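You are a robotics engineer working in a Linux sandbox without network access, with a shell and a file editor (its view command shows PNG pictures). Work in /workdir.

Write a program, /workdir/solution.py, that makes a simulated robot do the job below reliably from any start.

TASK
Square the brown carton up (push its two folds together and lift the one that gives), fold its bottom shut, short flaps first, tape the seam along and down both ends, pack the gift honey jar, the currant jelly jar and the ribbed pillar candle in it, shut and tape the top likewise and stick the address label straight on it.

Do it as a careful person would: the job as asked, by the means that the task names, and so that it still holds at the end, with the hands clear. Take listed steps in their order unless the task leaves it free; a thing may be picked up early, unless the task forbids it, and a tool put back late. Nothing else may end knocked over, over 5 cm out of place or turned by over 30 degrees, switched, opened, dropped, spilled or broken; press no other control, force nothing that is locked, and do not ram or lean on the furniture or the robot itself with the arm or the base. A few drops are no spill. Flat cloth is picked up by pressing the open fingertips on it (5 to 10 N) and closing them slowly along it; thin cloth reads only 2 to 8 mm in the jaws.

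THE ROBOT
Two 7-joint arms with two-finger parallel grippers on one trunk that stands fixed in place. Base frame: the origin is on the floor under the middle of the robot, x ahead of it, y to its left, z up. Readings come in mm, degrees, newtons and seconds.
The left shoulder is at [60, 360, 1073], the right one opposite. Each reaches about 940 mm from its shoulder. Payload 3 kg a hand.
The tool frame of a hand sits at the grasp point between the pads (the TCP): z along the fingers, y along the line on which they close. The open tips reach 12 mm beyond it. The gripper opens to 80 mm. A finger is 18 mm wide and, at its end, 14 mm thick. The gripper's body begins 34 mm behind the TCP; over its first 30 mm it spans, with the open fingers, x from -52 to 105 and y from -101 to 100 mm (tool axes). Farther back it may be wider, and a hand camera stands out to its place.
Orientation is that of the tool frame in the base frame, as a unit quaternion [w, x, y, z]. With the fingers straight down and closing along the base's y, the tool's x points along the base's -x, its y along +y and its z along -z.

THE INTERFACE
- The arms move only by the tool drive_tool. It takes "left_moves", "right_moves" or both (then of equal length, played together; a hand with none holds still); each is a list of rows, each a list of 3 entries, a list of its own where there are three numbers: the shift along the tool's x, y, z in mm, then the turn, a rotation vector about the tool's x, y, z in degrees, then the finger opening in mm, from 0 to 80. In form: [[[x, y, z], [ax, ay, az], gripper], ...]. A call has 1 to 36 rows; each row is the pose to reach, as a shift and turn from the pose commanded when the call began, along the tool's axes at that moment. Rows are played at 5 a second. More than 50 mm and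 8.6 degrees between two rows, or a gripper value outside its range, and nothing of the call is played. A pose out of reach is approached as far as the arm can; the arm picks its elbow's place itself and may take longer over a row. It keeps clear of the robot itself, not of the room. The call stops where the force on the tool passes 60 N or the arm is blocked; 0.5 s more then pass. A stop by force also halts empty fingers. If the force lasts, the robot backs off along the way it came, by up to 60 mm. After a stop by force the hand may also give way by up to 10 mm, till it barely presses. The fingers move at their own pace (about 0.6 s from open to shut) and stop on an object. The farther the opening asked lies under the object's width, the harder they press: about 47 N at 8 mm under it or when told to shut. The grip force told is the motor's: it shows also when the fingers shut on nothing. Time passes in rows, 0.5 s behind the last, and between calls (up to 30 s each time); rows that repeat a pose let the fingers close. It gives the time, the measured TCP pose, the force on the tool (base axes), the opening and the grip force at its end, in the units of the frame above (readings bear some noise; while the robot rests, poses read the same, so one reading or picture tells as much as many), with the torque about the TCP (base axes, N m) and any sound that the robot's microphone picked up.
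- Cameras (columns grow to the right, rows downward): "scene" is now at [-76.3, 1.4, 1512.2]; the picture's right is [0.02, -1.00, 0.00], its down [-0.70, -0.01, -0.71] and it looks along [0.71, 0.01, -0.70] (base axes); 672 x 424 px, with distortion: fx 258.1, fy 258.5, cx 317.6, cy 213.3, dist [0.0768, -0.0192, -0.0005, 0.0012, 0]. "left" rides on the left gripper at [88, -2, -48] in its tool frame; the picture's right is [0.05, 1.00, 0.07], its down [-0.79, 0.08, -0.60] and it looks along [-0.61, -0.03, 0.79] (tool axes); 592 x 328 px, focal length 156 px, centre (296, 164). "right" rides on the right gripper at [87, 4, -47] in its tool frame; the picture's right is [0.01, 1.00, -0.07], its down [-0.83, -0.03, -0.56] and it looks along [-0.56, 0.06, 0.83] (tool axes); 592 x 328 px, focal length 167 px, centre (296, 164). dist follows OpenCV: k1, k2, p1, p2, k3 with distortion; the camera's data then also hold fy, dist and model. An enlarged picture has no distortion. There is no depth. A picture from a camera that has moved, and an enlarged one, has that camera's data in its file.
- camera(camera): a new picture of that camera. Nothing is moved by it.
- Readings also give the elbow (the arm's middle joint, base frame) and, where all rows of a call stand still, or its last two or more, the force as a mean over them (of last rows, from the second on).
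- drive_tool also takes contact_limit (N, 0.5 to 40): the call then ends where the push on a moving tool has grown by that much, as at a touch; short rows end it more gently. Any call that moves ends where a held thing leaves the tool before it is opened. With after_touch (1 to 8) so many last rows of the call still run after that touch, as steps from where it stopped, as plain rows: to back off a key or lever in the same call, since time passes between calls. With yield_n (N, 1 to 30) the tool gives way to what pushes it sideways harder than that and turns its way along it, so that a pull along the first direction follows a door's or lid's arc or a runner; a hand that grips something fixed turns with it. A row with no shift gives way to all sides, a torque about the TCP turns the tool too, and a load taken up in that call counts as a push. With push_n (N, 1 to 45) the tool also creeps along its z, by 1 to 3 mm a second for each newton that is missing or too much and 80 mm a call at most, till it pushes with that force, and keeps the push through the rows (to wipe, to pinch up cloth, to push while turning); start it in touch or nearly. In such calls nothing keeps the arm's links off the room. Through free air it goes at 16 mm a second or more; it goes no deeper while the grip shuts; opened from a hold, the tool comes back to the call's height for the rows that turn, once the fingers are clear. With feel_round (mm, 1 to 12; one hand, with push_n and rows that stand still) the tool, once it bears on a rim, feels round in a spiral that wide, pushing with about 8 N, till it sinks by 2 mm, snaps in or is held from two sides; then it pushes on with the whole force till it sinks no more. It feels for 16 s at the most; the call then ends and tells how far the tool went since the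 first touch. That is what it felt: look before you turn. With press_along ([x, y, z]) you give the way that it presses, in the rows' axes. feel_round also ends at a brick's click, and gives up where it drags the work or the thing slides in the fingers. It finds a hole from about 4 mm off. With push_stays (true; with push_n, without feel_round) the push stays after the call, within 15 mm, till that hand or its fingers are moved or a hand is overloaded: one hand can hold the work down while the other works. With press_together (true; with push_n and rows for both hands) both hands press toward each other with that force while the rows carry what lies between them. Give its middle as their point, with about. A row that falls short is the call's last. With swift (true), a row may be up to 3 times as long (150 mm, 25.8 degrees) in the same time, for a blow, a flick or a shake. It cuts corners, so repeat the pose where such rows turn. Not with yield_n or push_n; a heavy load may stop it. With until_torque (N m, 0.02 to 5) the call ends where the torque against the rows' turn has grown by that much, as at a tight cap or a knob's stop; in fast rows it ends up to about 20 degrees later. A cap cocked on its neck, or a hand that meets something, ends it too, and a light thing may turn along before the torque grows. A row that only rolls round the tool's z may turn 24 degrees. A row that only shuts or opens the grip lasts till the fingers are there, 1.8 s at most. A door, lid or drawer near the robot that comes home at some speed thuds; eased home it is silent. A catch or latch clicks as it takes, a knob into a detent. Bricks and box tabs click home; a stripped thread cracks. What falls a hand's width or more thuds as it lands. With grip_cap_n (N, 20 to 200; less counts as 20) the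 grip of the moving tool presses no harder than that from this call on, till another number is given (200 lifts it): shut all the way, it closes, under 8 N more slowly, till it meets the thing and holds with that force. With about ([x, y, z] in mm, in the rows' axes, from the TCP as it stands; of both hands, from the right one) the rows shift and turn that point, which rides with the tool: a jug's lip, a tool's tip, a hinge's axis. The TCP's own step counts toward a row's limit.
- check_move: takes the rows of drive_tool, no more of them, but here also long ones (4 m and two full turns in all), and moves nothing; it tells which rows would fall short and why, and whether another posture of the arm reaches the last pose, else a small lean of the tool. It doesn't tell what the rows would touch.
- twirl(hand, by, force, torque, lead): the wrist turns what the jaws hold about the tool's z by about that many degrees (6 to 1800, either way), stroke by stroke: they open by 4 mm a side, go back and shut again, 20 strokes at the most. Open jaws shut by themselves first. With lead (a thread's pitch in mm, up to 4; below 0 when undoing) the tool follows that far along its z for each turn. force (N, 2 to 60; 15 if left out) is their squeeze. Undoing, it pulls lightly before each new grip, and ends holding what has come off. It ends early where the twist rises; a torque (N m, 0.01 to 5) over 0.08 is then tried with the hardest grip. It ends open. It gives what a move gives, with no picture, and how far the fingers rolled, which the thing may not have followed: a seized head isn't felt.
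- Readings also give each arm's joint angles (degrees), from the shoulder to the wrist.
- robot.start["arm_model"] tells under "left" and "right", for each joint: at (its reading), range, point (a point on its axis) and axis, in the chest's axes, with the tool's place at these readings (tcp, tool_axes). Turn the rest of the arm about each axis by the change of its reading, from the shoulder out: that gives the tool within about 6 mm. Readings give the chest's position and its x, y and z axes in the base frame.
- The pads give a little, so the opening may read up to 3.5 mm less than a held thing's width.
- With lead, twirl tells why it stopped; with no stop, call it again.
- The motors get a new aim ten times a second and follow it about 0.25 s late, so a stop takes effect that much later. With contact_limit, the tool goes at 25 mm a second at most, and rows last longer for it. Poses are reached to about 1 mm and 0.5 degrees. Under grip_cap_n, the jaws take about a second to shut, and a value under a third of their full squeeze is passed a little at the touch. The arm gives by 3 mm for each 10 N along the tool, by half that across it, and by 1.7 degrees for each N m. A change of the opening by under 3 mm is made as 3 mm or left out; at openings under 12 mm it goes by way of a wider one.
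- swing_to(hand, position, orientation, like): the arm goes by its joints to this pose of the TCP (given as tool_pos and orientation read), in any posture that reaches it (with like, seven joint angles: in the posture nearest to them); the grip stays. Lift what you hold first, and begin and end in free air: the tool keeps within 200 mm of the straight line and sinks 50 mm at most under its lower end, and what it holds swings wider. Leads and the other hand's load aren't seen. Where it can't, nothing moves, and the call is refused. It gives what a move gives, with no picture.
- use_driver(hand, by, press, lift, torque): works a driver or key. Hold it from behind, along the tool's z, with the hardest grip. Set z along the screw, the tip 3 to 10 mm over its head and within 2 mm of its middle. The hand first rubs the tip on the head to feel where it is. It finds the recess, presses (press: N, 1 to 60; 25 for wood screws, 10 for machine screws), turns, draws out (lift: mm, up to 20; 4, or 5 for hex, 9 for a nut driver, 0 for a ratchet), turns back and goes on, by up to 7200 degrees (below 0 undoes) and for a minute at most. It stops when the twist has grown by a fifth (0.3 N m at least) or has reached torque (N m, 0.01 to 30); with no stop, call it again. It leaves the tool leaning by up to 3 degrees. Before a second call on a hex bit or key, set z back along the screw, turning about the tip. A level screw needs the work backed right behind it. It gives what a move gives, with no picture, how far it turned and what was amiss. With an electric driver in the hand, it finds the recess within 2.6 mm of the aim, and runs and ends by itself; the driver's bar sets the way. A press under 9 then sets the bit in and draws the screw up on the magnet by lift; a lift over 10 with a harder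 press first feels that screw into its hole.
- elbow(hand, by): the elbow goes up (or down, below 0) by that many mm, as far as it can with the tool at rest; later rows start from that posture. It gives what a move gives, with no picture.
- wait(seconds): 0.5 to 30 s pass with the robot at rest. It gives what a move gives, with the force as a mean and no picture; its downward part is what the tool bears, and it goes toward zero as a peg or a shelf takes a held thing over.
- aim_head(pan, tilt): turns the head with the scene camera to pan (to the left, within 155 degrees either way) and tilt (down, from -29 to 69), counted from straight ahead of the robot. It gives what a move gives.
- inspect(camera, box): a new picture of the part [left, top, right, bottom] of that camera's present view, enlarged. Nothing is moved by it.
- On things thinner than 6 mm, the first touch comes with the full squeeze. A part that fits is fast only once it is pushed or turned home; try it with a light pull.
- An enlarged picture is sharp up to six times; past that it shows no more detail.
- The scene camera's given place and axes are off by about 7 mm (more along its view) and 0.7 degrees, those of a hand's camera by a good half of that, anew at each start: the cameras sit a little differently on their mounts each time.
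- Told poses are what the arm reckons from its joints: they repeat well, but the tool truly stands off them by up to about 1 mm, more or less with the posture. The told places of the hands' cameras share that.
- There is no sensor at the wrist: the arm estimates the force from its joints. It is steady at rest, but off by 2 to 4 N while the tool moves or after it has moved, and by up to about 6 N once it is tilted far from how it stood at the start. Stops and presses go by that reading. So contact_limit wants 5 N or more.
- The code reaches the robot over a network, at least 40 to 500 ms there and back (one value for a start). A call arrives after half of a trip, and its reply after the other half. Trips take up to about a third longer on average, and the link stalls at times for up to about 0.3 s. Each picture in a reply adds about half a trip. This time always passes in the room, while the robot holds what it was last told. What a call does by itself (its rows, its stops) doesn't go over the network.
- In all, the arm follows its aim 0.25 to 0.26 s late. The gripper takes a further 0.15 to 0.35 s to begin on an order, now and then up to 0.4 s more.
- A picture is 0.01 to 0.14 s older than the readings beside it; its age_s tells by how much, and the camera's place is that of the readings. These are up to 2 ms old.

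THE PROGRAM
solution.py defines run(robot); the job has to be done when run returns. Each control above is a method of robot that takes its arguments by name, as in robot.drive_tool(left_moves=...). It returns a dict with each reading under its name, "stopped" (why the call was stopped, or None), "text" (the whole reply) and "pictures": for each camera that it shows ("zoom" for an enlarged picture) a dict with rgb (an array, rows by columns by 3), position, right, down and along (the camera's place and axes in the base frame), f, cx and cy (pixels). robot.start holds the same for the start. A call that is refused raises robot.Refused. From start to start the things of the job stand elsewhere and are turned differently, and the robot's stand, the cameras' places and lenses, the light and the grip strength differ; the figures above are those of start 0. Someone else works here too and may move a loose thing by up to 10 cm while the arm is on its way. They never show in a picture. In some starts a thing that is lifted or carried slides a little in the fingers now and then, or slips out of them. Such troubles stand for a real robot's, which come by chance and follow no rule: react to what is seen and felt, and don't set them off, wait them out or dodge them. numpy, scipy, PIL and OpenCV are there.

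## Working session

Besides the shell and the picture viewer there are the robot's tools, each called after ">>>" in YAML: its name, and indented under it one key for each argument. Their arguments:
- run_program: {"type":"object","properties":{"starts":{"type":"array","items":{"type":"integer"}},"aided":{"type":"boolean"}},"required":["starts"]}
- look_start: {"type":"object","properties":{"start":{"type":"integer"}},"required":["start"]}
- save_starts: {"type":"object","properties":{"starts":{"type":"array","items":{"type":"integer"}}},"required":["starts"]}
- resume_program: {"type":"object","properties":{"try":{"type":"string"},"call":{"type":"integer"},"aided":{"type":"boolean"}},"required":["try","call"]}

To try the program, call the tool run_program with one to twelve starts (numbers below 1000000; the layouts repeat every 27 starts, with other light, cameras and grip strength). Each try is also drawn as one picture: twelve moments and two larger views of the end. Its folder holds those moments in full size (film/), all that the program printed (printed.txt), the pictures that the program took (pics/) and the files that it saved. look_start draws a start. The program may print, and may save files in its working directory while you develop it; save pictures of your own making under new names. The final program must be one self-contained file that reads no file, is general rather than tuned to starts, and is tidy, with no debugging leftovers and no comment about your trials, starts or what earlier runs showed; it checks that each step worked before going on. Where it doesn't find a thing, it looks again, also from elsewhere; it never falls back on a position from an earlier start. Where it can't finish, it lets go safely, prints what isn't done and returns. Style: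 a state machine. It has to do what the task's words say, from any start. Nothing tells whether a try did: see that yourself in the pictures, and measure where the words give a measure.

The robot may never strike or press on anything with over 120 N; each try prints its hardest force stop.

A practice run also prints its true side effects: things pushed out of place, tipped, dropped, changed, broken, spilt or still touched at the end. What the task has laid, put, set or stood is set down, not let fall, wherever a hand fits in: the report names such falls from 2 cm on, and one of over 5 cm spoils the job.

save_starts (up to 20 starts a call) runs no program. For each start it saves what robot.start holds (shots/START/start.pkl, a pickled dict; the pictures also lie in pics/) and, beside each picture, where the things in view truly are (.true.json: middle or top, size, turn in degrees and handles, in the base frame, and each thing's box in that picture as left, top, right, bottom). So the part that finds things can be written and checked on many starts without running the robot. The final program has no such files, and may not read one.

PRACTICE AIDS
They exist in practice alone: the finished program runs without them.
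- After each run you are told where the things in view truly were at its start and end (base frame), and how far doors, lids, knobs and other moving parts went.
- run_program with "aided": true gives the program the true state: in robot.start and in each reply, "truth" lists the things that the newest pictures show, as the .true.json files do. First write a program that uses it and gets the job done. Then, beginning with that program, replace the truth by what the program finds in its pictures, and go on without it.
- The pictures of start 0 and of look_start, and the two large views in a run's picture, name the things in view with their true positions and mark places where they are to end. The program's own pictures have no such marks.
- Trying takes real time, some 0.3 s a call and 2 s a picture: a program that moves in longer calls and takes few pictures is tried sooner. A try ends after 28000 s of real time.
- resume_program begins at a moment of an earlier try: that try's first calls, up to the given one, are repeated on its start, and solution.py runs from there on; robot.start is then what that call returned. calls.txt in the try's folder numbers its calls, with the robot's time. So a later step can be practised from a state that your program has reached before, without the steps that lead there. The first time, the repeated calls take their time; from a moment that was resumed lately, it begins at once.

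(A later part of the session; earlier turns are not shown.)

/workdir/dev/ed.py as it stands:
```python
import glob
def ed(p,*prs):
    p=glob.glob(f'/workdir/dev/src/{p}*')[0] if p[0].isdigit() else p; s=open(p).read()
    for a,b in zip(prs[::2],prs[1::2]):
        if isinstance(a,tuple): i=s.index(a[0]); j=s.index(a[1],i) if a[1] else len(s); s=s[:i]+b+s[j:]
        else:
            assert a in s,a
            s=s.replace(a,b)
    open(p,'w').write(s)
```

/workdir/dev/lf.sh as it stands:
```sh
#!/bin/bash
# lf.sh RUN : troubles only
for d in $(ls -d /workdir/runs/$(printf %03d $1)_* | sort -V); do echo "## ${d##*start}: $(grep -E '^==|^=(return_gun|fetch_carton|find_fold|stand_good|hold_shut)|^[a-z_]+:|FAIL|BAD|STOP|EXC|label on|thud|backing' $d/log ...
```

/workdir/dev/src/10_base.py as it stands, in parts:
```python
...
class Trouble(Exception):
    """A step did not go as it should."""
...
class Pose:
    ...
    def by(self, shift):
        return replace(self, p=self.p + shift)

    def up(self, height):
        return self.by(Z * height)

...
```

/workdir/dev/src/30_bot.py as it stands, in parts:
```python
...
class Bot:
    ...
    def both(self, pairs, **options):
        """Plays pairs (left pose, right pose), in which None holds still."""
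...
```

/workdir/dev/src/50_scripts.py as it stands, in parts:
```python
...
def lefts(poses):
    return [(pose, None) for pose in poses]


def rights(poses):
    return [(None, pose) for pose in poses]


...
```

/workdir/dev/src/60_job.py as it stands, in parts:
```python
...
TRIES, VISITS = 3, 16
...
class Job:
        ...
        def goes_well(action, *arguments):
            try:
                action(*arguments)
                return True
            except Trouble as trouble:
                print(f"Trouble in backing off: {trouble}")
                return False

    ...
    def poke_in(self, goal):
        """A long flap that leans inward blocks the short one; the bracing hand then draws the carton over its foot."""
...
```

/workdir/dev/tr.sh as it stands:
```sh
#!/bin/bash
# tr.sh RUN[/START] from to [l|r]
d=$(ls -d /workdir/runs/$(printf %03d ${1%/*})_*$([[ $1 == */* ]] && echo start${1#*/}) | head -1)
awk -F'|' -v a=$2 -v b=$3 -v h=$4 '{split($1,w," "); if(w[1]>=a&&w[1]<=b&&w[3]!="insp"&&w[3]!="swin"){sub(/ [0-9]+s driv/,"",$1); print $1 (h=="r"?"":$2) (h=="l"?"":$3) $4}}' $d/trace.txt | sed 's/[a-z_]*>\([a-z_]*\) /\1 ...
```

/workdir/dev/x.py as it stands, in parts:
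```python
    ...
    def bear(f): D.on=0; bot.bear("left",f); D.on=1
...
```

```bash
cd /workdir/dev; for d in ../runs/107_*; do echo; echo $d; sed -n '/=turn_over/,$p' $d/log.txt | tr '\n' ';' | sed 's/\.0;/;/g' | cut -c1-1500; done
```

```text
../runs/107_start108
=turn_over@287;b0.1 l0.0 r-0.1 0,0 -26;b4.0 l0.0 r-0.1 -0,5 -26;b8.3 f0.5 l0.0 -0,12 -26;b12.0 f0.5 l0.0 0,18 -26;b1.3 l0.0 r-0.1 -2,22 -26;SPOILT;b1.8 f0.2 l16.1 3,24 -26;POKE False;b1.1 l4.2 r-0.1 2,23 -26;b1.0 f0.2 l4.2 -1,23 -26;PUSH;b1.0 f0.2 l4.2 7,24 -26;b1.0 f0.2 l4.2 18,23 -26;b1.0 f0.2 l4.2 27,22 -26;b1.0 f0.2 l4.2 27,22 -26;b1.5 f0.1 l20.4 29,24 -26;POKE False;b1.1 l7.6 r-0.1 30,23 -26;turn_over:  ['self.poke_in(script["reach"][-1][1])'] ['EXC step:return getattr(self, state)()', 'EXC turn_over:self.poke_in(script["reach"][-1][1])', 'EXC poke_in:raise SystemError'] @321;b1.0 f0.1 l7.6 27,23 -26;b1.0 f0.1 l7.6 27,23 -26;b1.0 f0.1 l7.6 27,23 -26;b1.0 f0.1 l7.6 27,23 -26;== find_side_up @328 t=810;    end  ('688,-207,872', -26.0, 90) ('724,-133,914', -26.0);

../runs/107_start117
=turn_over@255;b1.1 l0.0 r-0.0 0,0 -24;b4.7 f0.1 l0.0 -0,5 -24;b9.1 f0.1 l0.0 -0,12 -24;b12.4 f0.1 l0.0 -1,17 -24;b1.2 f0.2 l0.0 -1,11 -23;SPOILT;b1.9 f-0.1 l19.6 1,12 -23;POKE False;b1.2 l6.8 r-0.0 1,11 -23;b1.3 f0.4 l6.8 -1,11 -23;PUSH;b1.3 f0.4 l6.8 12,14 -22;b1.3 f0.4 l6.8 23,16 -21;b1.3 f0.4 l6.8 34,17 -21;b1.3 f0.4 l6.8 34,17 -21;b1.9 f0.1 l27.9 36,18 -21;POKE False;b1.5 l11.4 r-0.0 35,17 -21;turn_over:  ['self.poke_in(script["reach"][-1][1])'] ['EXC step:return getattr(self, state)()', 'EXC turn_over:self.poke_in(script["reach"][-1][1])', 'EXC poke_in:raise SystemError'] @289;b1.6 f0.1 l11.4 35,18 -21;backing off: the left hand fell short []  @291;b1.6 f0.1 l11.4 35,18 -21;b1.6 f0.1 l11.4 35,18 -21;b1.6 f0.1 l11.4 35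,18 -21; 35,18 -21; 35,18 -21;== find_side_up @299 t=668;    end  ('701,-218,859', -21.0, 90) ('730,-142,901', -21.0);

../runs/107_start125
=turn_over@380;b1.1 l0.0 r-0.1 0,0 -23;b4.9 f0.2 l0.0 -1,6 -23;b8.9 f0.2 l0.0 -1,12 -23;b12.8 f0.2 l0.0 -2,18 -23;b1.3 f0.7 l0.0 1,6 -22;SPOILT;b1.8 f0.1 l27.5 1,6 -22;POKE False;b1.0 l10.6 r-0.1 2,5 -22;b1.3 f0.3 l10.6 1,6 -22;PUSH;b1.3 f0.3 l10.6 18,9 -21;b1.3 f0.3 l10.6 28,11 -20;b1.3 f0.3 l10.6 39,11 -20;b1.3 f0.3 l10.6 39,11 -20;b2.0 f0.7 l35.3 39,13 -20;POKE False;b1.8 l14.9 r-0.1 39,13 -20;turn_over:  ['self.poke_in(script["reach"][-1][1])'] ['EXC step:return getattr(self, state)()', 'EXC turn_over:self.poke_in(script["reach"][-1][1])', 'EXC poke_in:raise SystemError'] @415;b1.7 f0.9 l14.9 39,12 -20;backing off: the left hand fell short []  @417;b1.7 l14.9 r-0.1 39,12 -20; [419] call2:1 l 690,-8,986 F1,4,3 g50 STOP  row 4 (left hand): the force on the tool passed its limit at 66 N (the rea;b1.3 f0.9 l14.9 40,11 -20;b1.3 f0.9 l14.9 40,11 -20;b1.3 f0.9 l14.9 40,11 -20; 40,11 -20; 40,11 -20;== find_side_up @426 t=772;    end  ('706,-225,867', -20.0, 90) ('735,-148,909', -20.0);

../runs/107_start126
=turn_over@237;b8.7 l-0.0 r-0.9 0,0 -27;b11.7 f-2.1 l-0.0 1,6 -27;b15.9 f-1.9 l-0.0 1,13 -27;b17.8 f-1.4 l-0.1 1,17 -27;b7.3 f0.0 l-0.1 1,-2 -26;SPOILT;b7.9 f-0.1 l2.3 2,-1 -26;POKE True;b7.9 l1.4 r-0.8 2,-1 -26;b7.9 f-0.1 l1.4 2,-1 -26;PUSH;b7.6 f-0.0 l1.4 16,-0 -26;b7.6 f-0.0 l1.4 26,1 -25;b7.4 f0.0 l1.4 36,1 -25;b7.4 f0.0 l1.4 36,1 -25;b7.6 l2.3 r-0.8 37,1 -25;POKE True;b7.2 l1.4 r-0.8 37,1 -25;DRAW;b4.6 l1.4 r-0.8 37,-3 -25;b1.0 l1.4 r-0.8 37,-8 -25;b-2.0 l1.4 r-0.8 37,-13 -25;b-6.0 f13.9 l1.4 37,-20 -25;b-9.4 f17.4 l1.4 37,-24 -25;b-7.0 f14.9 l1.4 37,-21 -25;b-3.8 l1.4 r-0.8 37,-16 -25;b-0.2 l1.4 r-0.8 37,-10 -25;b0.0 l1.4 r-0.8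 37,-9 -25;turn_over:  ['self.poke_in(script["reach"][-1][1])'] ['EXC step:return getattr(self, state)()', 'EXC turn_over:self.poke_in(script["reach"][-1][1])', 'EXC poke_in:raise SystemError'] @282;b0.0 f4.9 l1.4 37,-9 -25;b0.0 f4.9 l1.4 37,-9 -25;b0.0 f4.9 l1.4 37,-9 -25;b0.0 f4.9 l1.4 37,-9 -25;== find_side_up @289 t=568;    end  ('664,-232,867', -25.0, 90) ('699,-158,910', -25.0);
```

```bash
cd /workdir/dev; ./tr.sh 104/126 126 147 | cut -c1-170; sed -n '/    def fold_long/,/    def find_gun/p' src/60_job.py;  ./lf.sh 107 | cut -c1-1500; head -22 ../runs/107_start126/log.txt | tail -14
```

```text
126 fold_long>swing l* 400,450,1300 F-1,0,2 T-0.2,0.2,0.1 g71.8/0 r 401,-450,1301 F2,2,2 T-0.1,0.1,-0.1 g80/0 
129 fold_long approach l* 663,-45,999 F0,-1,2 T0.1,0.2,0 g71.8/0 r* 634,-208,987 F0,0,2 T0.3,-0.2,-0.1 g80/0 
130 gently keep l 663,-45,1000 F0,0,1 T0,0.3,-0.1 g71.8/0 r* 634,-207,931 F-1,1,17 T-0.1,-0.1,0.1 g80/0 
131 bear l 662,-45,1000 F0,0,2 T0,0.3,-0.1 g71.8/0 r* 634,-206,931 F-2,1,23 T-0.1,0.1,0.1 g80/0 
132 gently fold left l* 645,-88,937 F3,-1,7 T0.2,0.1,-0.1 g0/21 r 635,-206,930 F-2,1,18 T-0.1,0.1,0 g80/0 
133 bear l* 645,-88,935 F3,-3,11 T0.3,0.1,-0.1 g0/21 r 635,-206,930 F-2,1,18 T-0.1,0.1,0 g80/0 
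134 bear l* 645,-88,934 F2,-2,16 T0.4,0.1,-0.1 g0/21 r 635,-206,930 F-1,1,18 T-0.1,0.1,0 g80/0 
135 bear l* 645,-88,933 F-1,1,20 T0.5,0.2,0 g0/21 r 635,-206,930 F-1,1,18 T-0.1,0.1,0 g80/0 
136 fold_long behind right l 645,-88,933 F-2,1,19 T0.4,0.1,0 g0/21 r* 653,-298,942 F0,1,3 T0,-0.1,0 g80/0 
137 gently fold right l 645,-89,934 F-2,0,18 T0.3,0.1,0.1 g0/20 r* 706,-195,935 F2,1,10 T0.1,-0.1,0.2 g0/20 
138 bear l 645,-89,934 F-2,0,18 T0.3,0.1,0.1 g0/21 r* 706,-195,934 F1,0,11 T0.1,-0.2,0.1 g0/20 
139 bear l 645,-89,934 F-1,0,17 T0.3,0.1,0.1 g0/20 r* 707,-195,933 F0,2,16 T0.1,-0.2,0.1 g0/20 
140 fold_long release l* 616,-65,1040 F0,0,0 T0,0.2,-0.1 g60.1/0 r 706,-196,933 F-2,0,15 T0.3,-0.1,0.1 g0/20 
141 gently fork l* 597,-102,931 F-3,3,10 T0.1,0.1,0.1 g35.9/1 r 706,-197,933 F-3,-2,15 T0.3,0,-0.1 g0/20 
142 bear l* 596,-102,931 F-5,6,16 T0.1,0.2,0.1 g35.9/0 r 706,-197,933 F-3,-2,15 T0.3,0,-0.1 g0/20 
143 fold_long leave l 596,-103,931 F-6,2,17 T0.2,0.3,0 g35.9/1 r* 647,-312,1081 F-1,1,0 T-0.1,-0.3,-0.1 g0/20 
144 park l 596,-103,931 F-6,2,16 T0.2,0.3,0 g35.9/1 r* 638,-313,1082 F0,1,1 T0.1,0,-0.1 g0/20 
    def fold_long(self):
        bot, self.aimed_flaps = self.bot, SPRUNG
        script = bot.begin([long_flaps_script(self.box, self.flaps, sides, pitch)
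                            for pitch in (0, 15) for sides in SIDES])
        bot.both(script["approach"], step=30)
        if self.flaps[WALLS.index(RIGHT)] < 10:
            bot.gently(script["keep"])
            bot.bear("right", 26)
        bot.gently(script["fold left"])
        bot.bear("left", 22)
        bot.both(script["behind right"], step=25)
        bot.gently(script["fold right"])
        bot.bear("right", 18)
        bot.both(script["release"], step=20)
        bot.gently(script["fork"])
        bot.bear("left", 18)
        bot.both(script["leave"], step=30)
        bot.park("right")
        self.see(SHUT)
        require(self.eyes.is_shut(self.box), "the long flaps are not held shut")
        self.holds_flaps = True
        return "find_gun"

    def hold_shut(self):
        """Takes hold of flaps that a first try at taping keeps nearly shut."""
        bot, fork = self.bot, fork_pose(self.box, 90, 36)
        script = bot.begin([{"approach": lefts([fork.up(60)]), "fork": lefts([fork.up(-4)]),
                             "later": lefts([brace_pose(self.box, 0)])}])
        bot.both(script["approach"])
        bot.gently(script["fork"])
        bot.bear("left", 18)
        self.holds_flaps = True
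        return "find_gun"

    def turn_over(self):
        bot, box, spot = self.bot, self.box, self.layout.spot
        goals = [Box(spot + vec(0, aside, ON_BOTTOM), yaw) for aside, yaw in ((-20, -20), (-40, -14))]
        scripts = [flip_script(box, goal, (16, 0), kind) for goal in goals for kind in (0, 1, -1)]
        script = bot.begin(scripts)
        bot.both(script["approach"], step=30)
        bot.both(script["brace"], step=4, hold=2)
        self.poke_in(script["reach"][-1][1])
        bot.jaws("right", 0, grip_cap_n=25)
        require(bot.gap("right") > 2, "the flap is not in the jaws")
        bot.both(script["clear"], step=25, hold=1)
        self.holding("right", script["roll"])
        bot.both(script["roll"], step=20, hold=1)
        bot.both(script["set down"], step=8, hold=2)
        self.held = None
        bot.jaws("right", 24)
        bot.both(script["leave"], step=12, hold=1)
        bot.park()
        self.box = goals[scripts.index(script) // 3]
        return "find_side_up"

    def poke_in(self, goal):
        """A long flap that leans inward blocks the short one; the bracing hand then draws the carton over its foot."""
        bot, start, aside = self.bot, self.bot.aim["right"], -self.box.v * 8
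        for tried in range(TRIES):
            bot.bear("left", 30)
            if not bot.go("right", start.by(aside * tried), goal.by(aside * tried), step=5, hold=2, contact_limit=18):
                return
            bot.go("right", start, step=8)
            bot.bear("left", 14)
            bot.shift("left", aside, step=3)
        raise Trouble("the short flap does not give way to the finger")

    def find_side_up(self):
        """Looks whether the taped side is up or down; the outline is the same either way."""
        def standing(height):
            return replace(self.box, c=vec(*self.box.c[:2], self.eyes.table + height))

        self.box, self.aimed_flaps = standing(ON_BOTTOM), UPRIGHT
        self.see(UPRIGHT)
        if not self.eyes.seam_is_taped(standing(ON_FLAPS)):
            return self.due()
        self.box = standing(ON_FLAPS)
        self.see(SHUT)
        return "turn_over"

    # ------------------------------------------------------------ states: tape

    def find_gun(self):
## 108: turn_over: ['self.poke_in(script["reach"][-1][1])'] ['EXC step:return getattr(self, state)()', 'EXC turn_over:self.poke_in(script == find_side_up @328 t=810 
## 117: turn_over: ['self.poke_in(script["reach"][-1][1])'] ['EXC step:return getattr(self, state)()', 'EXC turn_over:self.poke_in(script backing off: the left hand fell short [] @291 == find_side_up @299 t=668 
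## 125:  [46] call2:1 l 636,184,794 F0,-1,2 g47 STOP row 6 (left hand): the force on the tool passed its limit at 60 N (the rea clear_way: stopped in row 6 (left hand): the force on the tool passed its limit ['self.move_aside(min(self.in_way, key=lambda g'] turn_over: ['self.poke_in(script["reach"][-1][1])'] ['EXC step:return getattr(self, state)()', 'EXC turn_over:self.poke_in(script backing off: the left hand fell short [] @417 [419] call2:1 l 690,-8,986 F1,4,3 g50 STOP row 4 (left hand): the force on the tool passed its limit at 66 N (the rea == find_side_up @426 t=772 
## 126: turn_over: ['self.poke_in(script["reach"][-1][1])'] ['EXC step:return getattr(self, state)()', 'EXC turn_over:self.poke_in(script == find_side_up @289 t=568 
=stand_up@54
=find_tube@65
   lyin 678,-96,-26,88 fit 0.28 FAIL
   upri 663,-135,-26,88 [nan,nan,nan,nan] tilt 90 e 11,-7,0,-10 [-1,-0,-0,-0] fit 0.59
=spread@67
   upri 651,-139,-14,88 [nan,nan,nan,nan] tilt 90 e 17,-8,-0,-12 [-2,1,0,-69] fit 0.59
=fold_short@86
   upri 674,-140,-27,88 [nan,nan,nan,nan] tilt 90 e 3,-2,0,1 [65,55,-1,-68] fit 0.53
=fold_long@126
   upri 672,-137,-27,89 [90,nan,90,90] tilt 90 e 0,0,0,0 [0,90,2,2] fit 0.55
=find_gun@149
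=fetch_gun@151
=tape@161
 [215] call2:1 r 476,-39,1037 F-3,7,-3 g22 heard: snap
```

```bash
cd /workdir/dev; sed -n '/^def short_flaps_script/,/^def /p' src/50_scripts.py; ./tr.sh 107/125 36 56 l| cut -c1-170; sed -n '/^4[0-8] /p' ../runs/107_start125/joints.txt; ./tr.sh 107/125 414 422 | cut -c1-190;  sed -n '/    def back_off/,/    def due/p' src/60_job.py; sed -n '/    def aloft/,$p' src/30_bot.py
```

```text
def short_flaps_script(found, box, first, flared, furthest):
    """Creases the short flaps inward: the left hand the near one, the right hand the far one.

    While the hand named first does so, the other one pinches its own flap and pulls the carton square by it, into box.
    Then the first holds the carton down by the edge of its wall.
    """
    second = "right" if first == "left" else "left"
    side = {"left": NEAR, "right": FAR}

    def pinch(box):
        right = -heading(box.yaw + box.corner)
        R = axes(leaning(right, 32 * side[second][0]), x=right)
        return Pose(box.on_flap(side[second], 0, 70, CARD / 2, -12), R, 0)

    def push(hand, angle, reach, gap=80, lean=12):
        point, out = box.on_flap(side[hand], angle, reach, aside=-12), box.out(side[hand])
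        return pusher(point, out, lean, 1, gap) if hand == "left" else pusher(point, out, 0, -1, gap, 8)

    def behind(hand):
        return push(hand, 0, 62, 0, 0).by(box.out(side[hand]) * (50 if flared and hand == "left" else 18))

    def tip(hand):
        return only(hand, [push(hand, *stage) for stage in ((0, 62, 0, 0), (15, 60, 20, 4), (30, 58, 50), (42, 55))])

    def crease(hand):
        return only(hand, [push(hand, angle, reach) for angle, reach in ((60, 52), (75, 48), (90, 48), (furthest, 48))])

    def off(hand):
        return [push(hand, 80, 48), push(hand, 60, 48), push(hand, 40, 50)]

    def pair(of_first, of_second):
        return (of_first, of_second) if first == "left" else (of_second, of_first)

    anchor, yaw, fixed = push(first, 90, 10, lean=4), box.yaw + 90 - found.corner, side[first][0] * SHORT_HINGE[0]
    skew = Box(box.at(fixed) - heading(yaw) * fixed, yaw, found.corner)
    return {"approach": [pair(behind(first).by(Z * 70 + box.out(side[first]) * 15), pinch(found).up(55).jaws(44))],
            "straddle": only(second, [pinch(found).jaws(44)]),
            "draw": only(second, [pinch(found).up(4), pinch(skew).up(4), pinch(skew)]),
            "behind first": only(first, [behind(first)]),
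            "tip first": tip(first),
            "square": only(second, [pinch(box).up(-2)]),
            "crease first": crease(first),
            "anchor": only(first, off(first) + [anchor.up(30), anchor.up(-3)]),
            "behind second": only(second, [pinch(box).up(40).jaws(16), behind(second).up(45), behind(second)]),
            "crease second": tip(second) + crease(second),
            "leave": only(second, off(second)) + [pair(anchor.up(120), off(second)[-1].up(80))]}


def fork_pose(box, angle, gap, lift=0.0):
39 clear_way>move_aside>carry>call2 approach l* 639,104,854 F0,0,0 T-0.2,-0.2,-0.1 g79.9/0 
41 way>move_aside>carry>reach>call2 reach l* 639,104,794 F0,-1,2 T-0.2,-0.1,-0.2 g65.9/0 
42 _way>move_aside>carry>jaws>call2 l* 639,104,794 F0,-1,2 T-0.2,-0.1,-0.2 g46.6/29 
43 clear_way>move_aside>carry>call2 lift l* 639,104,809 F0,0,0 T-0.2,-0.2,-0.4 g46.6/29 
44 clear_way>move_aside>carry>call2 carry l* 636,185,894 F1,0,0 T-0.2,0.1,-0.3 g46.6/30 
45 clear_way>move_aside>carry>call2 lower l* 635,185,808 F0,0,0 T-0.2,0.1,-0.1 g46.6/29 
46 aside>carry>set_down>touch>call2 l* 636,184,794 F0,-1,2 T-0.1,0.1,-0.1 g46.6/29 stops so far: 1, the hardest at 60 N stopped in row 6 (left hand): the force on the too
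47 71s wait back_off>goes_well>call2 l 636,184,794 F0,-1,1 T-0.1,0.1,-0.1 g46.6/29 
48 ack_off>goes_well>put_back>call2 l* 638,104,809 F0,0,0 T-0.2,0,-0.1 g46.6/29 stops so far: 1, the hardest at 60 N
49 75s wait ack_off>goes_well>put_back>call2 l 638,104,809 F0,0,0 T-0.2,0,-0.1 g46.6/29 
50 ll>put_back>set_down>touch>call2 l* 638,104,794 F0,1,1 T-0.4,0,-0.2 g46.6/30 stops so far: 1, the hardest at 60 N TOUCH
51 ell>put_back>set_down>jaws>call2 l* 638,104,794 F0,1,1 T-0.3,0,-0.2 g64.8/0 stops so far: 1, the hardest at 60 N
52 back_off>goes_well>rise>call2 l 638,104,794 F0,0,1 T-0.3,0,-0.2 g64.8/0 stops so far: 1, the hardest at 60 N
53 back_off>goes_well>rise>call2 l* 638,104,924 F0,0,0 T-0.3,0,-0.1 g64.8/0 stops so far: 1, the hardest at 60 N
54 back_off>goes_well>park>call2 l* 591,126,1068 F1,-2,0 T-0.2,-0.1,-0.2 g64.8/0 stops so far: 1, the hardest at 60 N
41 22,38,2,108,-1,34,25 | -15,-34,0,117,0,96,-15 | 401,-450,1300
42 22,38,2,108,-1,34,25 | -15,-34,0,117,0,96,-15 | 401,-450,1300
43 22,36,2,108,-1,35,25 | -15,-34,0,117,0,96,-15 | 401,-450,1300
44 16,22,1,116,0,41,17 | -15,-34,0,117,0,96,-15 | 401,-450,1300
45 16,32,1,116,0,32,17 | -15,-34,0,117,0,96,-15 | 401,-450,1300
46 16,34,1,115,0,30,17 | -15,-34,0,117,0,96,-15 | 401,-450,1300
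48 23,36,1,108,-1,36,25 | -15,-34,0,117,0,96,-15 | 400,-450,1300
414 turn_over>poke_in>poke>call2 l 749,-80,932 F-3,1,27 T-0.1,0.2,-0.2 g49.6/0 r* 676,-32,779 F-1,2,-3 T0,0.3,0 g31.8/0 stops so far: 1, the hardest at 60 N
415 turn_over>poke_in>poke>call2 l 749,-80,932 F-3,1,27 T-0.1,0.2,-0.2 g49.6/0 r* 649,-21,782 F5,-1,0 T-0.1,0.4,0.1 g31.8/0 stops so far: 1, the hardest at 60 N
416 753s wait back_off>goes_well>call2 l 749,-80,932 F-4,1,27 T-0.1,0.2,-0.2 g49.6/0 r 649,-20,782 F5,-1,0 T-0.1,0.4,0.1 g31.8/0 
417 back_off>goes_well>rise>call2 l* 748,-81,948 F0,0,0 T-0.2,0.1,-0.2 g49.6/0 r 649,-21,781 F5,0,0 T0,0.4,0.2 g31.8/0 left hand out of reach, approached as far as the arm can: row 3 (row 3:
418 back_off>goes_well>rise>call2 l 748,-81,948 F0,-1,0 T-0.3,0,-0.3 g49.6/0 r* 648,-21,911 F4,1,1 T-0.1,0.5,0.1 g31.8/0 stops so far: 1, the hardest at 60 N
419 back_off>goes_well>park>call2 l* 690,-8,986 F1,4,3 T-0.5,0.2,-0.1 g49.6/0 r 628,3,926 F3,1,0 T-0.1,0.3,0 g31.8/0 stops so far: 2, the hardest at 66 N stopped in row 4 (left hand): the fo
420 k_off>goes_well>park>swing>call2 l* 663,51,1027 F0,-1,-1 T-0.2,0.1,-0.1 g49.6/0 r 628,4,926 F5,-1,0 T0.1,0.3,0.2 g31.8/0 stops so far: 2, the hardest at 66 N
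422 back_off>goes_well>park>call2 l 400,450,1299 F0,0,0 T-0.3,-0.1,-0.1 g49.6/0 r* 550,-229,1068 F5,0,0 T0.1,0.3,0.1 g31.8/0 stops so far: 2, the hardest at 66 N
    def back_off(self, hands):
        """Puts back what is held, and takes hands away from the work. Tells whether that went well."""
        bot = self.bot

        def let_go(hand):
            bot.settle(hand)
            require(not self.held or self.held[0] != hand, "the held thing has not been set down")
            if bot.aim[hand].gap < 3:
                bot.jaws(hand, min(80, bot.gap(hand) + 16))

        def rise(hand):
            bot.shift(hand, Z * np.clip(bot.floor + 230 - bot.aim[hand].p[2], 0, 130), step=15)

        def goes_well(action, *arguments):
            try:
                action(*arguments)
                return True
            except Trouble as trouble:
                print(f"Trouble in backing off: {trouble}")
                return False

        for _ in range(TRIES):
            outcomes = [goes_well(partial(bot.call, "wait", seconds=1)), not self.held or goes_well(self.put_back)]
            upper_first = sorted(hands, key=lambda hand: -bot.aim[hand].p[2])
            outcomes += [goes_well(action, hand) for action in (let_go, rise, bot.park) for hand in upper_first]
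            if all(outcomes):
                return True
        return False

    def holding(self, hand, *parts):
        """Notes that a hand holds a thing, which it will carry through these parts of a script."""
        self.held = hand, [pair[HANDS.index(hand)] for part in parts for pair in part]

    def put_back(self):
        """Takes the held thing back along its way, from the nearest pose of that on, as far as it goes."""
        bot, (hand, way) = self.bot, self.held
        here = bot.aim[hand]
        if bot.gap(hand) > 2:
            nearest = min(range(len(way)), key=lambda i: here.steps_to(way[i], 5, 2))
            with suppress(Trouble):
                bot.go(hand, here.up(max(0, way[nearest].p[2] - here.p[2])), *way[nearest::-1], step=20, hold=2)
            bot.call("wait", seconds=1)
        if bot.gap(hand) > 2:
            self.set_down(hand, bot.aim[hand].p[2] - self.eyes.table)
        self.held, self.let_go_at = None, bot.aim[hand].p

    def set_down(self, hand, depth):
        require(self.bot.touch(hand, -Z * depth), "nothing is felt under the thing to set down")
        self.held, self.let_go_at = None, self.bot.aim[hand].p
        self.bot.jaws(hand, min(80, self.bot.gap(hand) + 18))

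    def see(self, *likely):
        """Finds the upright carton anew, and gives the angles of its upper flaps."""
        self.box, self.flaps = self.eyes.seek("right", self.eyes.upright_carton, self.box, likely or [self.flaps])
        return self.flaps

    def due(self):
    def aloft(self, hand, pose):
        """A pose above this one, nearer to the shoulder and clear of the other hand, from where the arm can swing."""
        shoulder = self.arms[hand].points[1]
        out = (pose.p - shoulder) * vec(1, 1, 0)
        p = pose.p - out * max(0.0, 1 - 580 / norm(out))
        y = max(p[1], 120) if hand == "left" else min(p[1], -230)
        return replace(pose, p=vec(p[0], y, max(p[2], self.floor + 270)))

    def plan(self, choices, staying=(), loads=None):
        """The best of several ways {hand: path}, whose paths run side by side.

        The hands named in staying keep their posture; loads holds balls that ride on a hand.
        """
        best = Plan(-np.inf, {}, {}, -1)
        for choice, paths in enumerate(choices):
            paths = {hand: [self.aim[hand] if hand in staying else self.aloft(hand, path[0])] + path
                     for hand, path in paths.items()}
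            tried = {hand: self._candidates(hand, path, hand in staying, (loads or {}).get(hand))
                     for hand, path in paths.items()}
            if any(len(margin) == 0 for _, margin, _, _ in tried.values()):
                continue
            if len(tried) == 1:
                (hand, (postures, margin, effort, _)), = tried.items()
                i = np.argmax(margin - effort)
                plan = Plan(margin[i], paths, {hand: postures[i]}, choice)
            else:
                (ql, ml, el, bl), (qr, mr, er, br) = tried["left"], tried["right"]
                apart = np.minimum(clearance(bl[:, None, :, LIMB_AND_WRIST], br[None]),
                                   clearance(bl[:, None], br[None, :, :, LIMB_AND_WRIST]))
                margin = np.minimum(np.minimum(ml[:, None], mr[None]), (apart.min(2) - 2) / 2)
                score = margin + 0.2 * (ml[:, None] + mr[None]) - el[:, None] - er[None]
                i, j = np.unravel_index(np.argmax(score), score.shape)
                plan = Plan(margin[i, j], paths, {"left": ql[i], "right": qr[j]}, choice)
            if plan.margin > best.margin + 1:
                best = plan
            if best.margin >= 0.75 * AMPLE:
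                break
        return best

    def can_follow(self, scripts, staying=(), loads=None):
        return self.plan([lanes(script) for script in scripts], staying, loads).margin > 2

    def _candidates(self, hand, path, stays, load):
        arm, q = self.arms[hand], self.joints(hand)
        postures = q[None] if stays else arm.postures(path[0], q)
        if len(postures) == 0:
            return postures, [], [], []
        track, margin = arm.follow(postures, path, self.floor, load is not None)
        margin = np.minimum(margin, AMPLE)
        effort = np.abs(postures - q) @ vec(1, 1, 1, 1, 1, 1, 0.3) / 80
        keep = []
        for i in np.argsort(effort - margin):
            if len(keep) < 20 and all(np.abs(postures[i] - postures[k]).max() > 9 for k in keep):
                keep.append(i)
        balls = arm.balls(track[keep])
        if load is not None:
            riding = np.array([np.c_[pose.p + load[:, :3] @ pose.R.T, load[:, 3]] for pose in path])
            balls = np.concatenate([balls, np.broadcast_to(riding, (len(keep), *riding.shape))], 2)
        return postures[keep], margin[keep], effort[keep], balls

    def swing(self, hand, pose, posture, detours=3):
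        """Goes by the joints to a pose high in free air. Where the arm finds no way, it sets out from farther off."""
        if abs(pose.gap - self.aim[hand].gap) > 2:
            self.go(hand, self.aim[hand].jaws(pose.gap))
        x, y, z, w = Rotation.from_matrix(pose.R).as_quat().tolist()
        try:
            reply = self.call("swing_to", hand=hand, position=pose.p.tolist(), orientation=[w, x, y, z],
                              like=posture.tolist())
        except Trouble as refusal:
            require(detours, str(refusal))
            self.shift(hand, 90 * unit(PARKED[hand].p + 100 * X - self.aim[hand].p))
            return self.swing(hand, pose, posture, detours - 1)
        self.settle(hand)
        require(not reply["stopped"], reply["stopped"])

    def begin(self, scripts, staying=(), loads=None):
        """Picks the script that the arms can follow best, takes its postures, and gives it."""
        plan = self.plan([lanes(script) for script in scripts], staying, loads)
        if plan.margin < 0:
            raise Trouble("the arms cannot reach the work")
        for hand, path in plan.paths.items():
            if hand not in staying:
                self.swing(hand, path[0], plan.postures[hand])
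        return scripts[plan.choice]

    def park(self, *hands):
        """Takes the hands up from the work, and then out of the head camera's view."""
        hands = [hand for hand in hands or HANDS if norm(self.aim[hand].p - PARKED[hand].p) > 20]
        if hands:
            with suppress(Trouble):
                self.move(**{hand: [self.aloft(hand, self.aim[hand])] for hand in hands})
        for hand in hands:
            require(self.aim[hand].p[2] > self.floor + 120, f"the {hand} hand does not get clear of the work")
            self.swing(hand, PARKED[hand].jaws(self.aim[hand].gap), self.home[hand])
```

```bash
cd /workdir/dev; cat > e1.py <<'E'
from ed import ed
ed('60',
'''        bot.both(script["brace"], step=4, hold=2)
        self.poke_in(script["reach"][-1][1])
''','''        self.poke_in(script)
''',
('    def poke_in(self','    def find_side_up'),
'''    def poke_in(self, script):
        """A long flap that has got bent inward blocks the short one; rocking the carton on it straightens it."""
        bot, box = self.bot, self.box

        def gives_way():
            bot.bear("left", 30)
            return not bot.both(script["reach"], step=5, hold=2, contact_limit=18)

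        for _ in range(TRIES):
            bot.both(script["brace"], step=4, hold=2)
            if gives_way():
                return
            bot.bear("left", 30)
            left, right = bot.aim["left"], bot.aim["right"].by(box.u * 4)
            bot.both([(left.by(box.v * aside), right.by(box.v * aside)) for aside in (0, -18, 14, 0)], step=3, hold=1)
            if gives_way():
                return
            bot.both(script["ease off"], step=8, hold=2)
        raise Trouble("the short flap does not give way to the finger")

''',
'''            outcomes += [goes_well(action, hand) for action in (let_go, rise, bot.park) for hand in upper_first]
''','''            outcomes += [goes_well(let_go, hand) for hand in upper_first]
            outcomes += [goes_well(action, hand) for hand in upper_first for action in (rise, bot.park)]
''')
ed('50','''            "reach": rights([ready]),
            "clear": lefts([brace.up(40), beside]),''','''            "reach": rights([ready]),
            "ease off": [(None, ready.by(-box.u * 32)), (brace.up(15), None)],
            "clear": lefts([brace.up(40), beside]),''')
E
python e1.py; sed -n '/    def free_places/,/    def due\b/p' src/60_job.py | head -5; sed -n '/    def carry/,/    def prepare/p' src/60_job.py; sed -n '/    def find_good/,/    def nudge/p' src/60_job.py
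```

```text
    def free_places(self, good):
        """Places of bare table within easy reach, where a good is clear of the work on the carton."""
        edge, balls = self.layout.edge, self.carton_balls() + vec(0, 0, -40, 25) if self.bottom_shut else self.needed
        view = self.eyes.look(vec(edge.c[0] + 150, 230, self.eyes.table), (180, 330))
        places = [p for p in self.eyes.bare_places(view, edge, vec(edge.c[0], -80, 0), self.goods.values())
    def carry(self, good, goal, scripts):
        """Takes a good to its goal by one of the scripts, unless it has been moved meanwhile."""
        bot, was = self.bot, self.goods[good]
        self.handled, self.let_go_at = good, was
        script = bot.begin(scripts)
        hand, = lanes(script)
        bot.both(script["approach"], hold=1)
        with suppress(Trouble):
            self.goods[good] = self.eyes.good_near(good, was, 125, self.others(good), hand)
        if norm(self.goods[good] - was) > 14:
            return bot.park()
        bot.reach(script["reach"])
        bot.jaws(hand, 0, grip_cap_n=28)
        require(abs(bot.gap(hand) - 2 * good.radius) < 7, f"the {good.name} is not in the jaws")
        self.holding(hand, script["lift"], script["carry"])
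        bot.both(script["lift"], step=10, hold=1)
        bot.both(script["carry"], step=25)
        bot.both(script["lower"], step=20, hold=2)
        require(bot.gap(hand) > good.radius, f"the {good.name} has left the jaws")
        self.set_down(hand, 45)
        self.part_with(hand, good, goal, script["leave"])
        self.handled = None
        bot.shift(hand, Z * 130)
        bot.park()

    def part_with(self, hand, good, place, leave):
        """Takes the open hand off a good, and strips the good off on the ground if it comes up with a finger."""
        down = self.bot.aim[hand]
        for deeper in (3, 7, 12, 16):
            self.bot.go(hand, down.up(-deeper), step=5, contact_limit=12)
            self.bot.both(leave, step=12, hold=2)
            with suppress(Trouble):
                self.eyes.good_near(good, place, 18, (), hand)
                self.goods[good] = place
                return
        raise Trouble(f"the {good.name} does not stand where it was set down")

    def free_places(self, good):
        """Places of bare table within easy reach, where a good is clear of the work on the carton."""
        edge, balls = self.layout.edge, self.carton_balls() + vec(0, 0, -40, 25) if self.bottom_shut else self.needed
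        view = self.eyes.look(vec(edge.c[0] + 150, 230, self.eyes.table), (180, 330))
        places = [p for p in self.eyes.bare_places(view, edge, vec(edge.c[0], -80, 0), self.goods.values())
                  if stretch("left", p) < 740 and all(norm(p - other) > 85 for other in self.others(good))]
        places = [p for p, spare in zip(places, room(balls, goods_posts(places))) if spare > 22]
        require(places, f"there is no room for the {good.name}")
        return places

    def move_aside(self, good):
        place, places = self.goods[good], self.free_places(good)
        goal = min(places, key=lambda p: max(740, stretch("right", p)) + 0.05 * norm(p - place))
        self.carry(good, goal, [carry_script("left", grip, goal + Z * good.grip, 0, 190 if self.bottom_shut else 100)
                                for _, grip in self.grips("left", good, (180, 150, 210, 120, 90, 240, 0))])

    # ------------------------------------------------------------ states: getting ready

    def prepare(self):
    def find_goods(self):
        """Looks where the goods stand now; one that stays hidden is taken to be where it was last seen."""
        middle = vec(BENCH[0], self.box.c[1] + 450 if self.bottom_shut else self.label.c[1] + 90, self.eyes.table)
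        for good in self.unpacked:
            with suppress(Trouble):
                self.goods[good] = self.eyes.seek("left", self.eyes.good, good, middle, (230, 340))
            require(good in self.goods, f"the {good.name} is not to be seen")

    def others(self, good):
        return [place for other, place in self.goods.items() if other is not good]

    def neighbours(self, good):
        return np.vstack([self.layout.fixtures, goods_posts(self.others(good))])

    def has_room(self, good, script):
        """Whether a hand that handles a good keeps off its neighbours, and off the flaps of the open carton."""
        balls = hand_balls(script)
        if self.bottom_shut and good in self.unpacked and clearance(balls, self.carton_balls()) < 6:
            return False
        return room(balls, self.neighbours(good)).min() > 4

    def carton_balls(self):
        return card_balls(slabs(self.box, self.flaps, SHUT))

    def grips(self, hand, good, yaws):
        """The poses in which a hand can take a good without touching its neighbours."""
        place = self.goods[good]
        poses = [Pose(place + Z * good.grip, outreach(hand, place) @ axes(-Z, x=heading(yaw)), 66) for yaw in yaws]
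        return [(yaw, pose.jaws(0)) for yaw, pose in zip(yaws, poses)
                if self.has_room(good, {"reach": only(hand, [pose.up(60), pose.up(30), pose])})]

    def carry(self, good, goal, scripts):
        """Takes a good to its goal by one of the scripts, unless it has been moved meanwhile."""
        bot, was = self.bot, self.goods[good]
        self.handled, self.let_go_at = good, was
        script = bot.begin(scripts)
        hand, = lanes(script)
        bot.both(script["approach"], hold=1)
        with suppress(Trouble):
            self.goods[good] = self.eyes.good_near(good, was, 125, self.others(good), hand)
        if norm(self.goods[good] - was) > 14:
            return bot.park()
        bot.reach(script["reach"])
        bot.jaws(hand, 0, grip_cap_n=28)
        require(abs(bot.gap(hand) - 2 * good.radius) < 7, f"the {good.name} is not in the jaws")
        self.holding(hand, script["lift"], script["carry"])
        bot.both(script["lift"], step=10, hold=1)
        bot.both(script["carry"], step=25)
        bot.both(script["lower"], step=20, hold=2)
        require(bot.gap(hand) > good.radius, f"the {good.name} has left the jaws")
        self.set_down(hand, 45)
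        self.part_with(hand, good, goal, script["leave"])
        self.handled = None
        bot.shift(hand, Z * 130)
        bot.park()

    def part_with(self, hand, good, place, leave):
        """Takes the open hand off a good, and strips the good off on the ground if it comes up with a finger."""
        down = self.bot.aim[hand]
        for deeper in (3, 7, 12, 16):
            self.bot.go(hand, down.up(-deeper), step=5, contact_limit=12)
            self.bot.both(leave, step=12, hold=2)
            with suppress(Trouble):
                self.eyes.good_near(good, place, 18, (), hand)
                self.goods[good] = place
                return
        raise Trouble(f"the {good.name} does not stand where it was set down")

    def free_places(self, good):
        """Places of bare table within easy reach, where a good is clear of the work on the carton."""
        edge, balls = self.layout.edge, self.carton_balls() + vec(0, 0, -40, 25) if self.bottom_shut else self.needed
        view = self.eyes.look(vec(edge.c[0] + 150, 230, self.eyes.table), (180, 330))
        places = [p for p in self.eyes.bare_places(view, edge, vec(edge.c[0], -80, 0), self.goods.values())
                  if stretch("left", p) < 740 and all(norm(p - other) > 85 for other in self.others(good))]
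        places = [p for p, spare in zip(places, room(balls, goods_posts(places))) if spare > 22]
        require(places, f"there is no room for the {good.name}")
        return places

    def move_aside(self, good):
        place, places = self.goods[good], self.free_places(good)
        goal = min(places, key=lambda p: max(740, stretch("right", p)) + 0.05 * norm(p - place))
        self.carry(good, goal, [carry_script("left", grip, goal + Z * good.grip, 0, 190 if self.bottom_shut else 100)
                                for _, grip in self.grips("left", good, (180, 150, 210, 120, 90, 240, 0))])

    # ------------------------------------------------------------ states: getting ready

    def prepare(self):
        """Shows the fingers to the cameras, to learn how these sit."""
        bot, eyes, sightings = self.bot, self.eyes, []
        for pair in bot.begin([showing_script(20 * (self.visits["prepare"] - 1))])["show"]:
            bot.both([pair], hold=2)
            sightings += eyes.sight_fingers("scene", "left") + eyes.sight_fingers("scene", "right")
        require(eyes.calibrate("scene", sightings) >= 8, "the head camera does not make out the fingers")
        for hand in HANDS:
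            eyes.calibrate(hand, eyes.sight_fingers(hand, hand))
        bot.park()
        return "feel_table"

    def feel_table(self):
        bot, eyes = self.bot, self.eyes
        over = Pose(eyes.seek("right", eyes.flat_carton).at(80, 0, 70), axes(-Z, y=heading(70)), 80)
        bot.both(bot.begin([{"down": rights([over.up(110), over])}])["down"], hold=2)
        require(bot.touch("right", -Z * 100), "the table is not felt")
        bot.bear("right", 12)
        eyes.table = bot.pose("right").p[2] - FINGER_END - FLAT_HEIGHT
        bot.floor = eyes.table + 60
        bot.shift("right", Z * 120)
        bot.park()
        return "survey"

    def survey(self):
        """Finds all things, and what has to be moved before the carton can be opened."""
        eyes = self.eyes
        self.flat = eyes.seek("right", lambda: eyes.lying_carton(eyes.flat_carton()))
        self.label = eyes.seek("left", eyes.label)
        edge, gun, ball = eyes.seek("right", eyes.table_edge, self.flat), eyes.seek("right", eyes.gun), None
        with suppress(Trouble):
            ball = eyes.string_ball(vec(BENCH[0], self.label.c[1] + 150, eyes.table))
        self.layout = Layout(edge, self.label, gun, ball)
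        self.find_goods()
        self.opening = next((opening for opening in islice(self.layout.openings(self.flat), 25)
                             if self.bot.can_follow([opening.nudge or square_script(self.flat, opening.lying)])), None)
        require(self.opening, "there is no room to open the carton")
        self.needed = np.vstack([self.opening.balls, self.layout.work_balls])
        self.in_way = [good for good, place in self.goods.items() if room(self.needed, goods_posts([place]))[0] < 12]
        return "clear_way" if self.in_way else "nudge" if self.opening.nudge else "square"

    def clear_way(self):
        self.move_aside(min(self.in_way, key=lambda good: stretch("left", self.goods[good])))
        return "survey"

    def find_good(self):
        """Looks whether the good that was last handled still stands."""
        eyes, good, going_on = self.eyes, self.handled, "pack" if self.bottom_shut else "survey"
        if not good:
            return going_on
        self.goods[good] = last = vec(*self.let_go_at[:2], eyes.table)
        hand = min(HANDS, key=lambda hand: norm(LOOKOUTS[hand][:2] - last[:2]))
        if good not in self.unpacked:
            with suppress(Trouble):
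                self.goods[good] = eyes.seek(hand, eyes.good_near, good, last + Z * 2 * CARD, 45, self.others(good))
                self.handled = None
                return going_on
        middle, top = eyes.seek(hand, eyes.dropped_good, good, last, self.others(good))
        self.goods[good], self.fallen = vec(*middle[:2], eyes.table), Box(middle, azimuth(top))
        if good in self.unpacked and not top[2]:
            return "stand_good" if self.bot.can_follow(self.ways_to_stand(good, self.fallen)) else "draw_good"
        self.handled = None
        return going_on

    def ways_to_stand(self, good, fallen, yaws=(0, 60, -60, 120, -120)):
        scripts = [righting_script(hand, good, fallen, lean, yaw) for yaw, lean, hand in product(yaws, (52, 32), HANDS)]
        return [script for script in scripts if self.has_room(good, script)]

    def draw_good(self):
        """Draws a fallen good to where a hand has room to stand it up."""
        def way_is_clear(place):
            way = np.c_[np.linspace(fallen.c, place, 12), np.full(12, good.top / 2)]
            return (room(way, posts) >= np.minimum(5, room(way[:1], posts))).all()

        bot, good, fallen, posts = self.bot, self.handled, self.fallen, self.neighbours(self.handled)
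        places = sorted((place + Z * good.body for place in self.free_places(good)), key=lambda p: norm(p - fallen.c))
        goals = (Box(place, fallen.yaw + spin) for place in filter(way_is_clear, places[::3])
                 for spin in (0, 50, -50, 100, -100) if norm(place - fallen.c) > 40)
        goal = next((goal for goal in islice(goals, 250) if bot.can_follow(self.ways_to_stand(good, goal, [0]))), None)
        require(goal, f"there is no room to stand the {good.name} up")
        script = bot.begin([cradle_script(hand, good, fallen, goal, side) for hand in HANDS for side in (1, -1)])
        hand, = lanes(script)
        bot.both(script["approach"], hold=2)
        require(bot.touch(hand, -Z * 60), f"the {good.name} is not felt")
        self.let_go_at, end = goal.c, script["draw"][-1][HANDS.index(hand)]
        bot.go(hand, end.up(bot.aim[hand].p[2] - end.p[2]), step=6, angle=4, hold=3, push_n=9)
        bot.jaws(hand, 70)
        bot.both(script["leave"], step=15)
        bot.park()
        return "find_good"

    def stand_good(self):
        bot, good = self.bot, self.handled
        script = bot.begin(self.ways_to_stand(good, self.fallen))
        hand, = lanes(script)
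        bot.both(script["approach"], step=25)
        bot.reach(script["reach"])
        bot.jaws(hand, 0, grip_cap_n=35)
        require(abs(bot.gap(hand) - 2 * good.body) < 7, f"the {good.name} is not in the jaws")
        self.holding(hand, script["carry"])
        bot.both(script["carry"], step=10, hold=2)
        self.set_down(hand, 30)
        bot.gently(script["leave"], 14)
        bot.park()
        return "find_good"

    def approach_flat(self, script):
        """Brings the hands down beside the flat carton, if that still lies as it did."""
        self.bot.both(self.bot.begin([script])["approach"][:1], hold=1)
        now = self.eyes.lying_carton(self.flat)
        require(all(norm(now.at(fold) - self.flat.at(fold)) < 6 for fold in (-110, 270)), "the carton has been moved")
        self.bot.both(script["approach"][1:], hold=2)

    def nudge(self):
```

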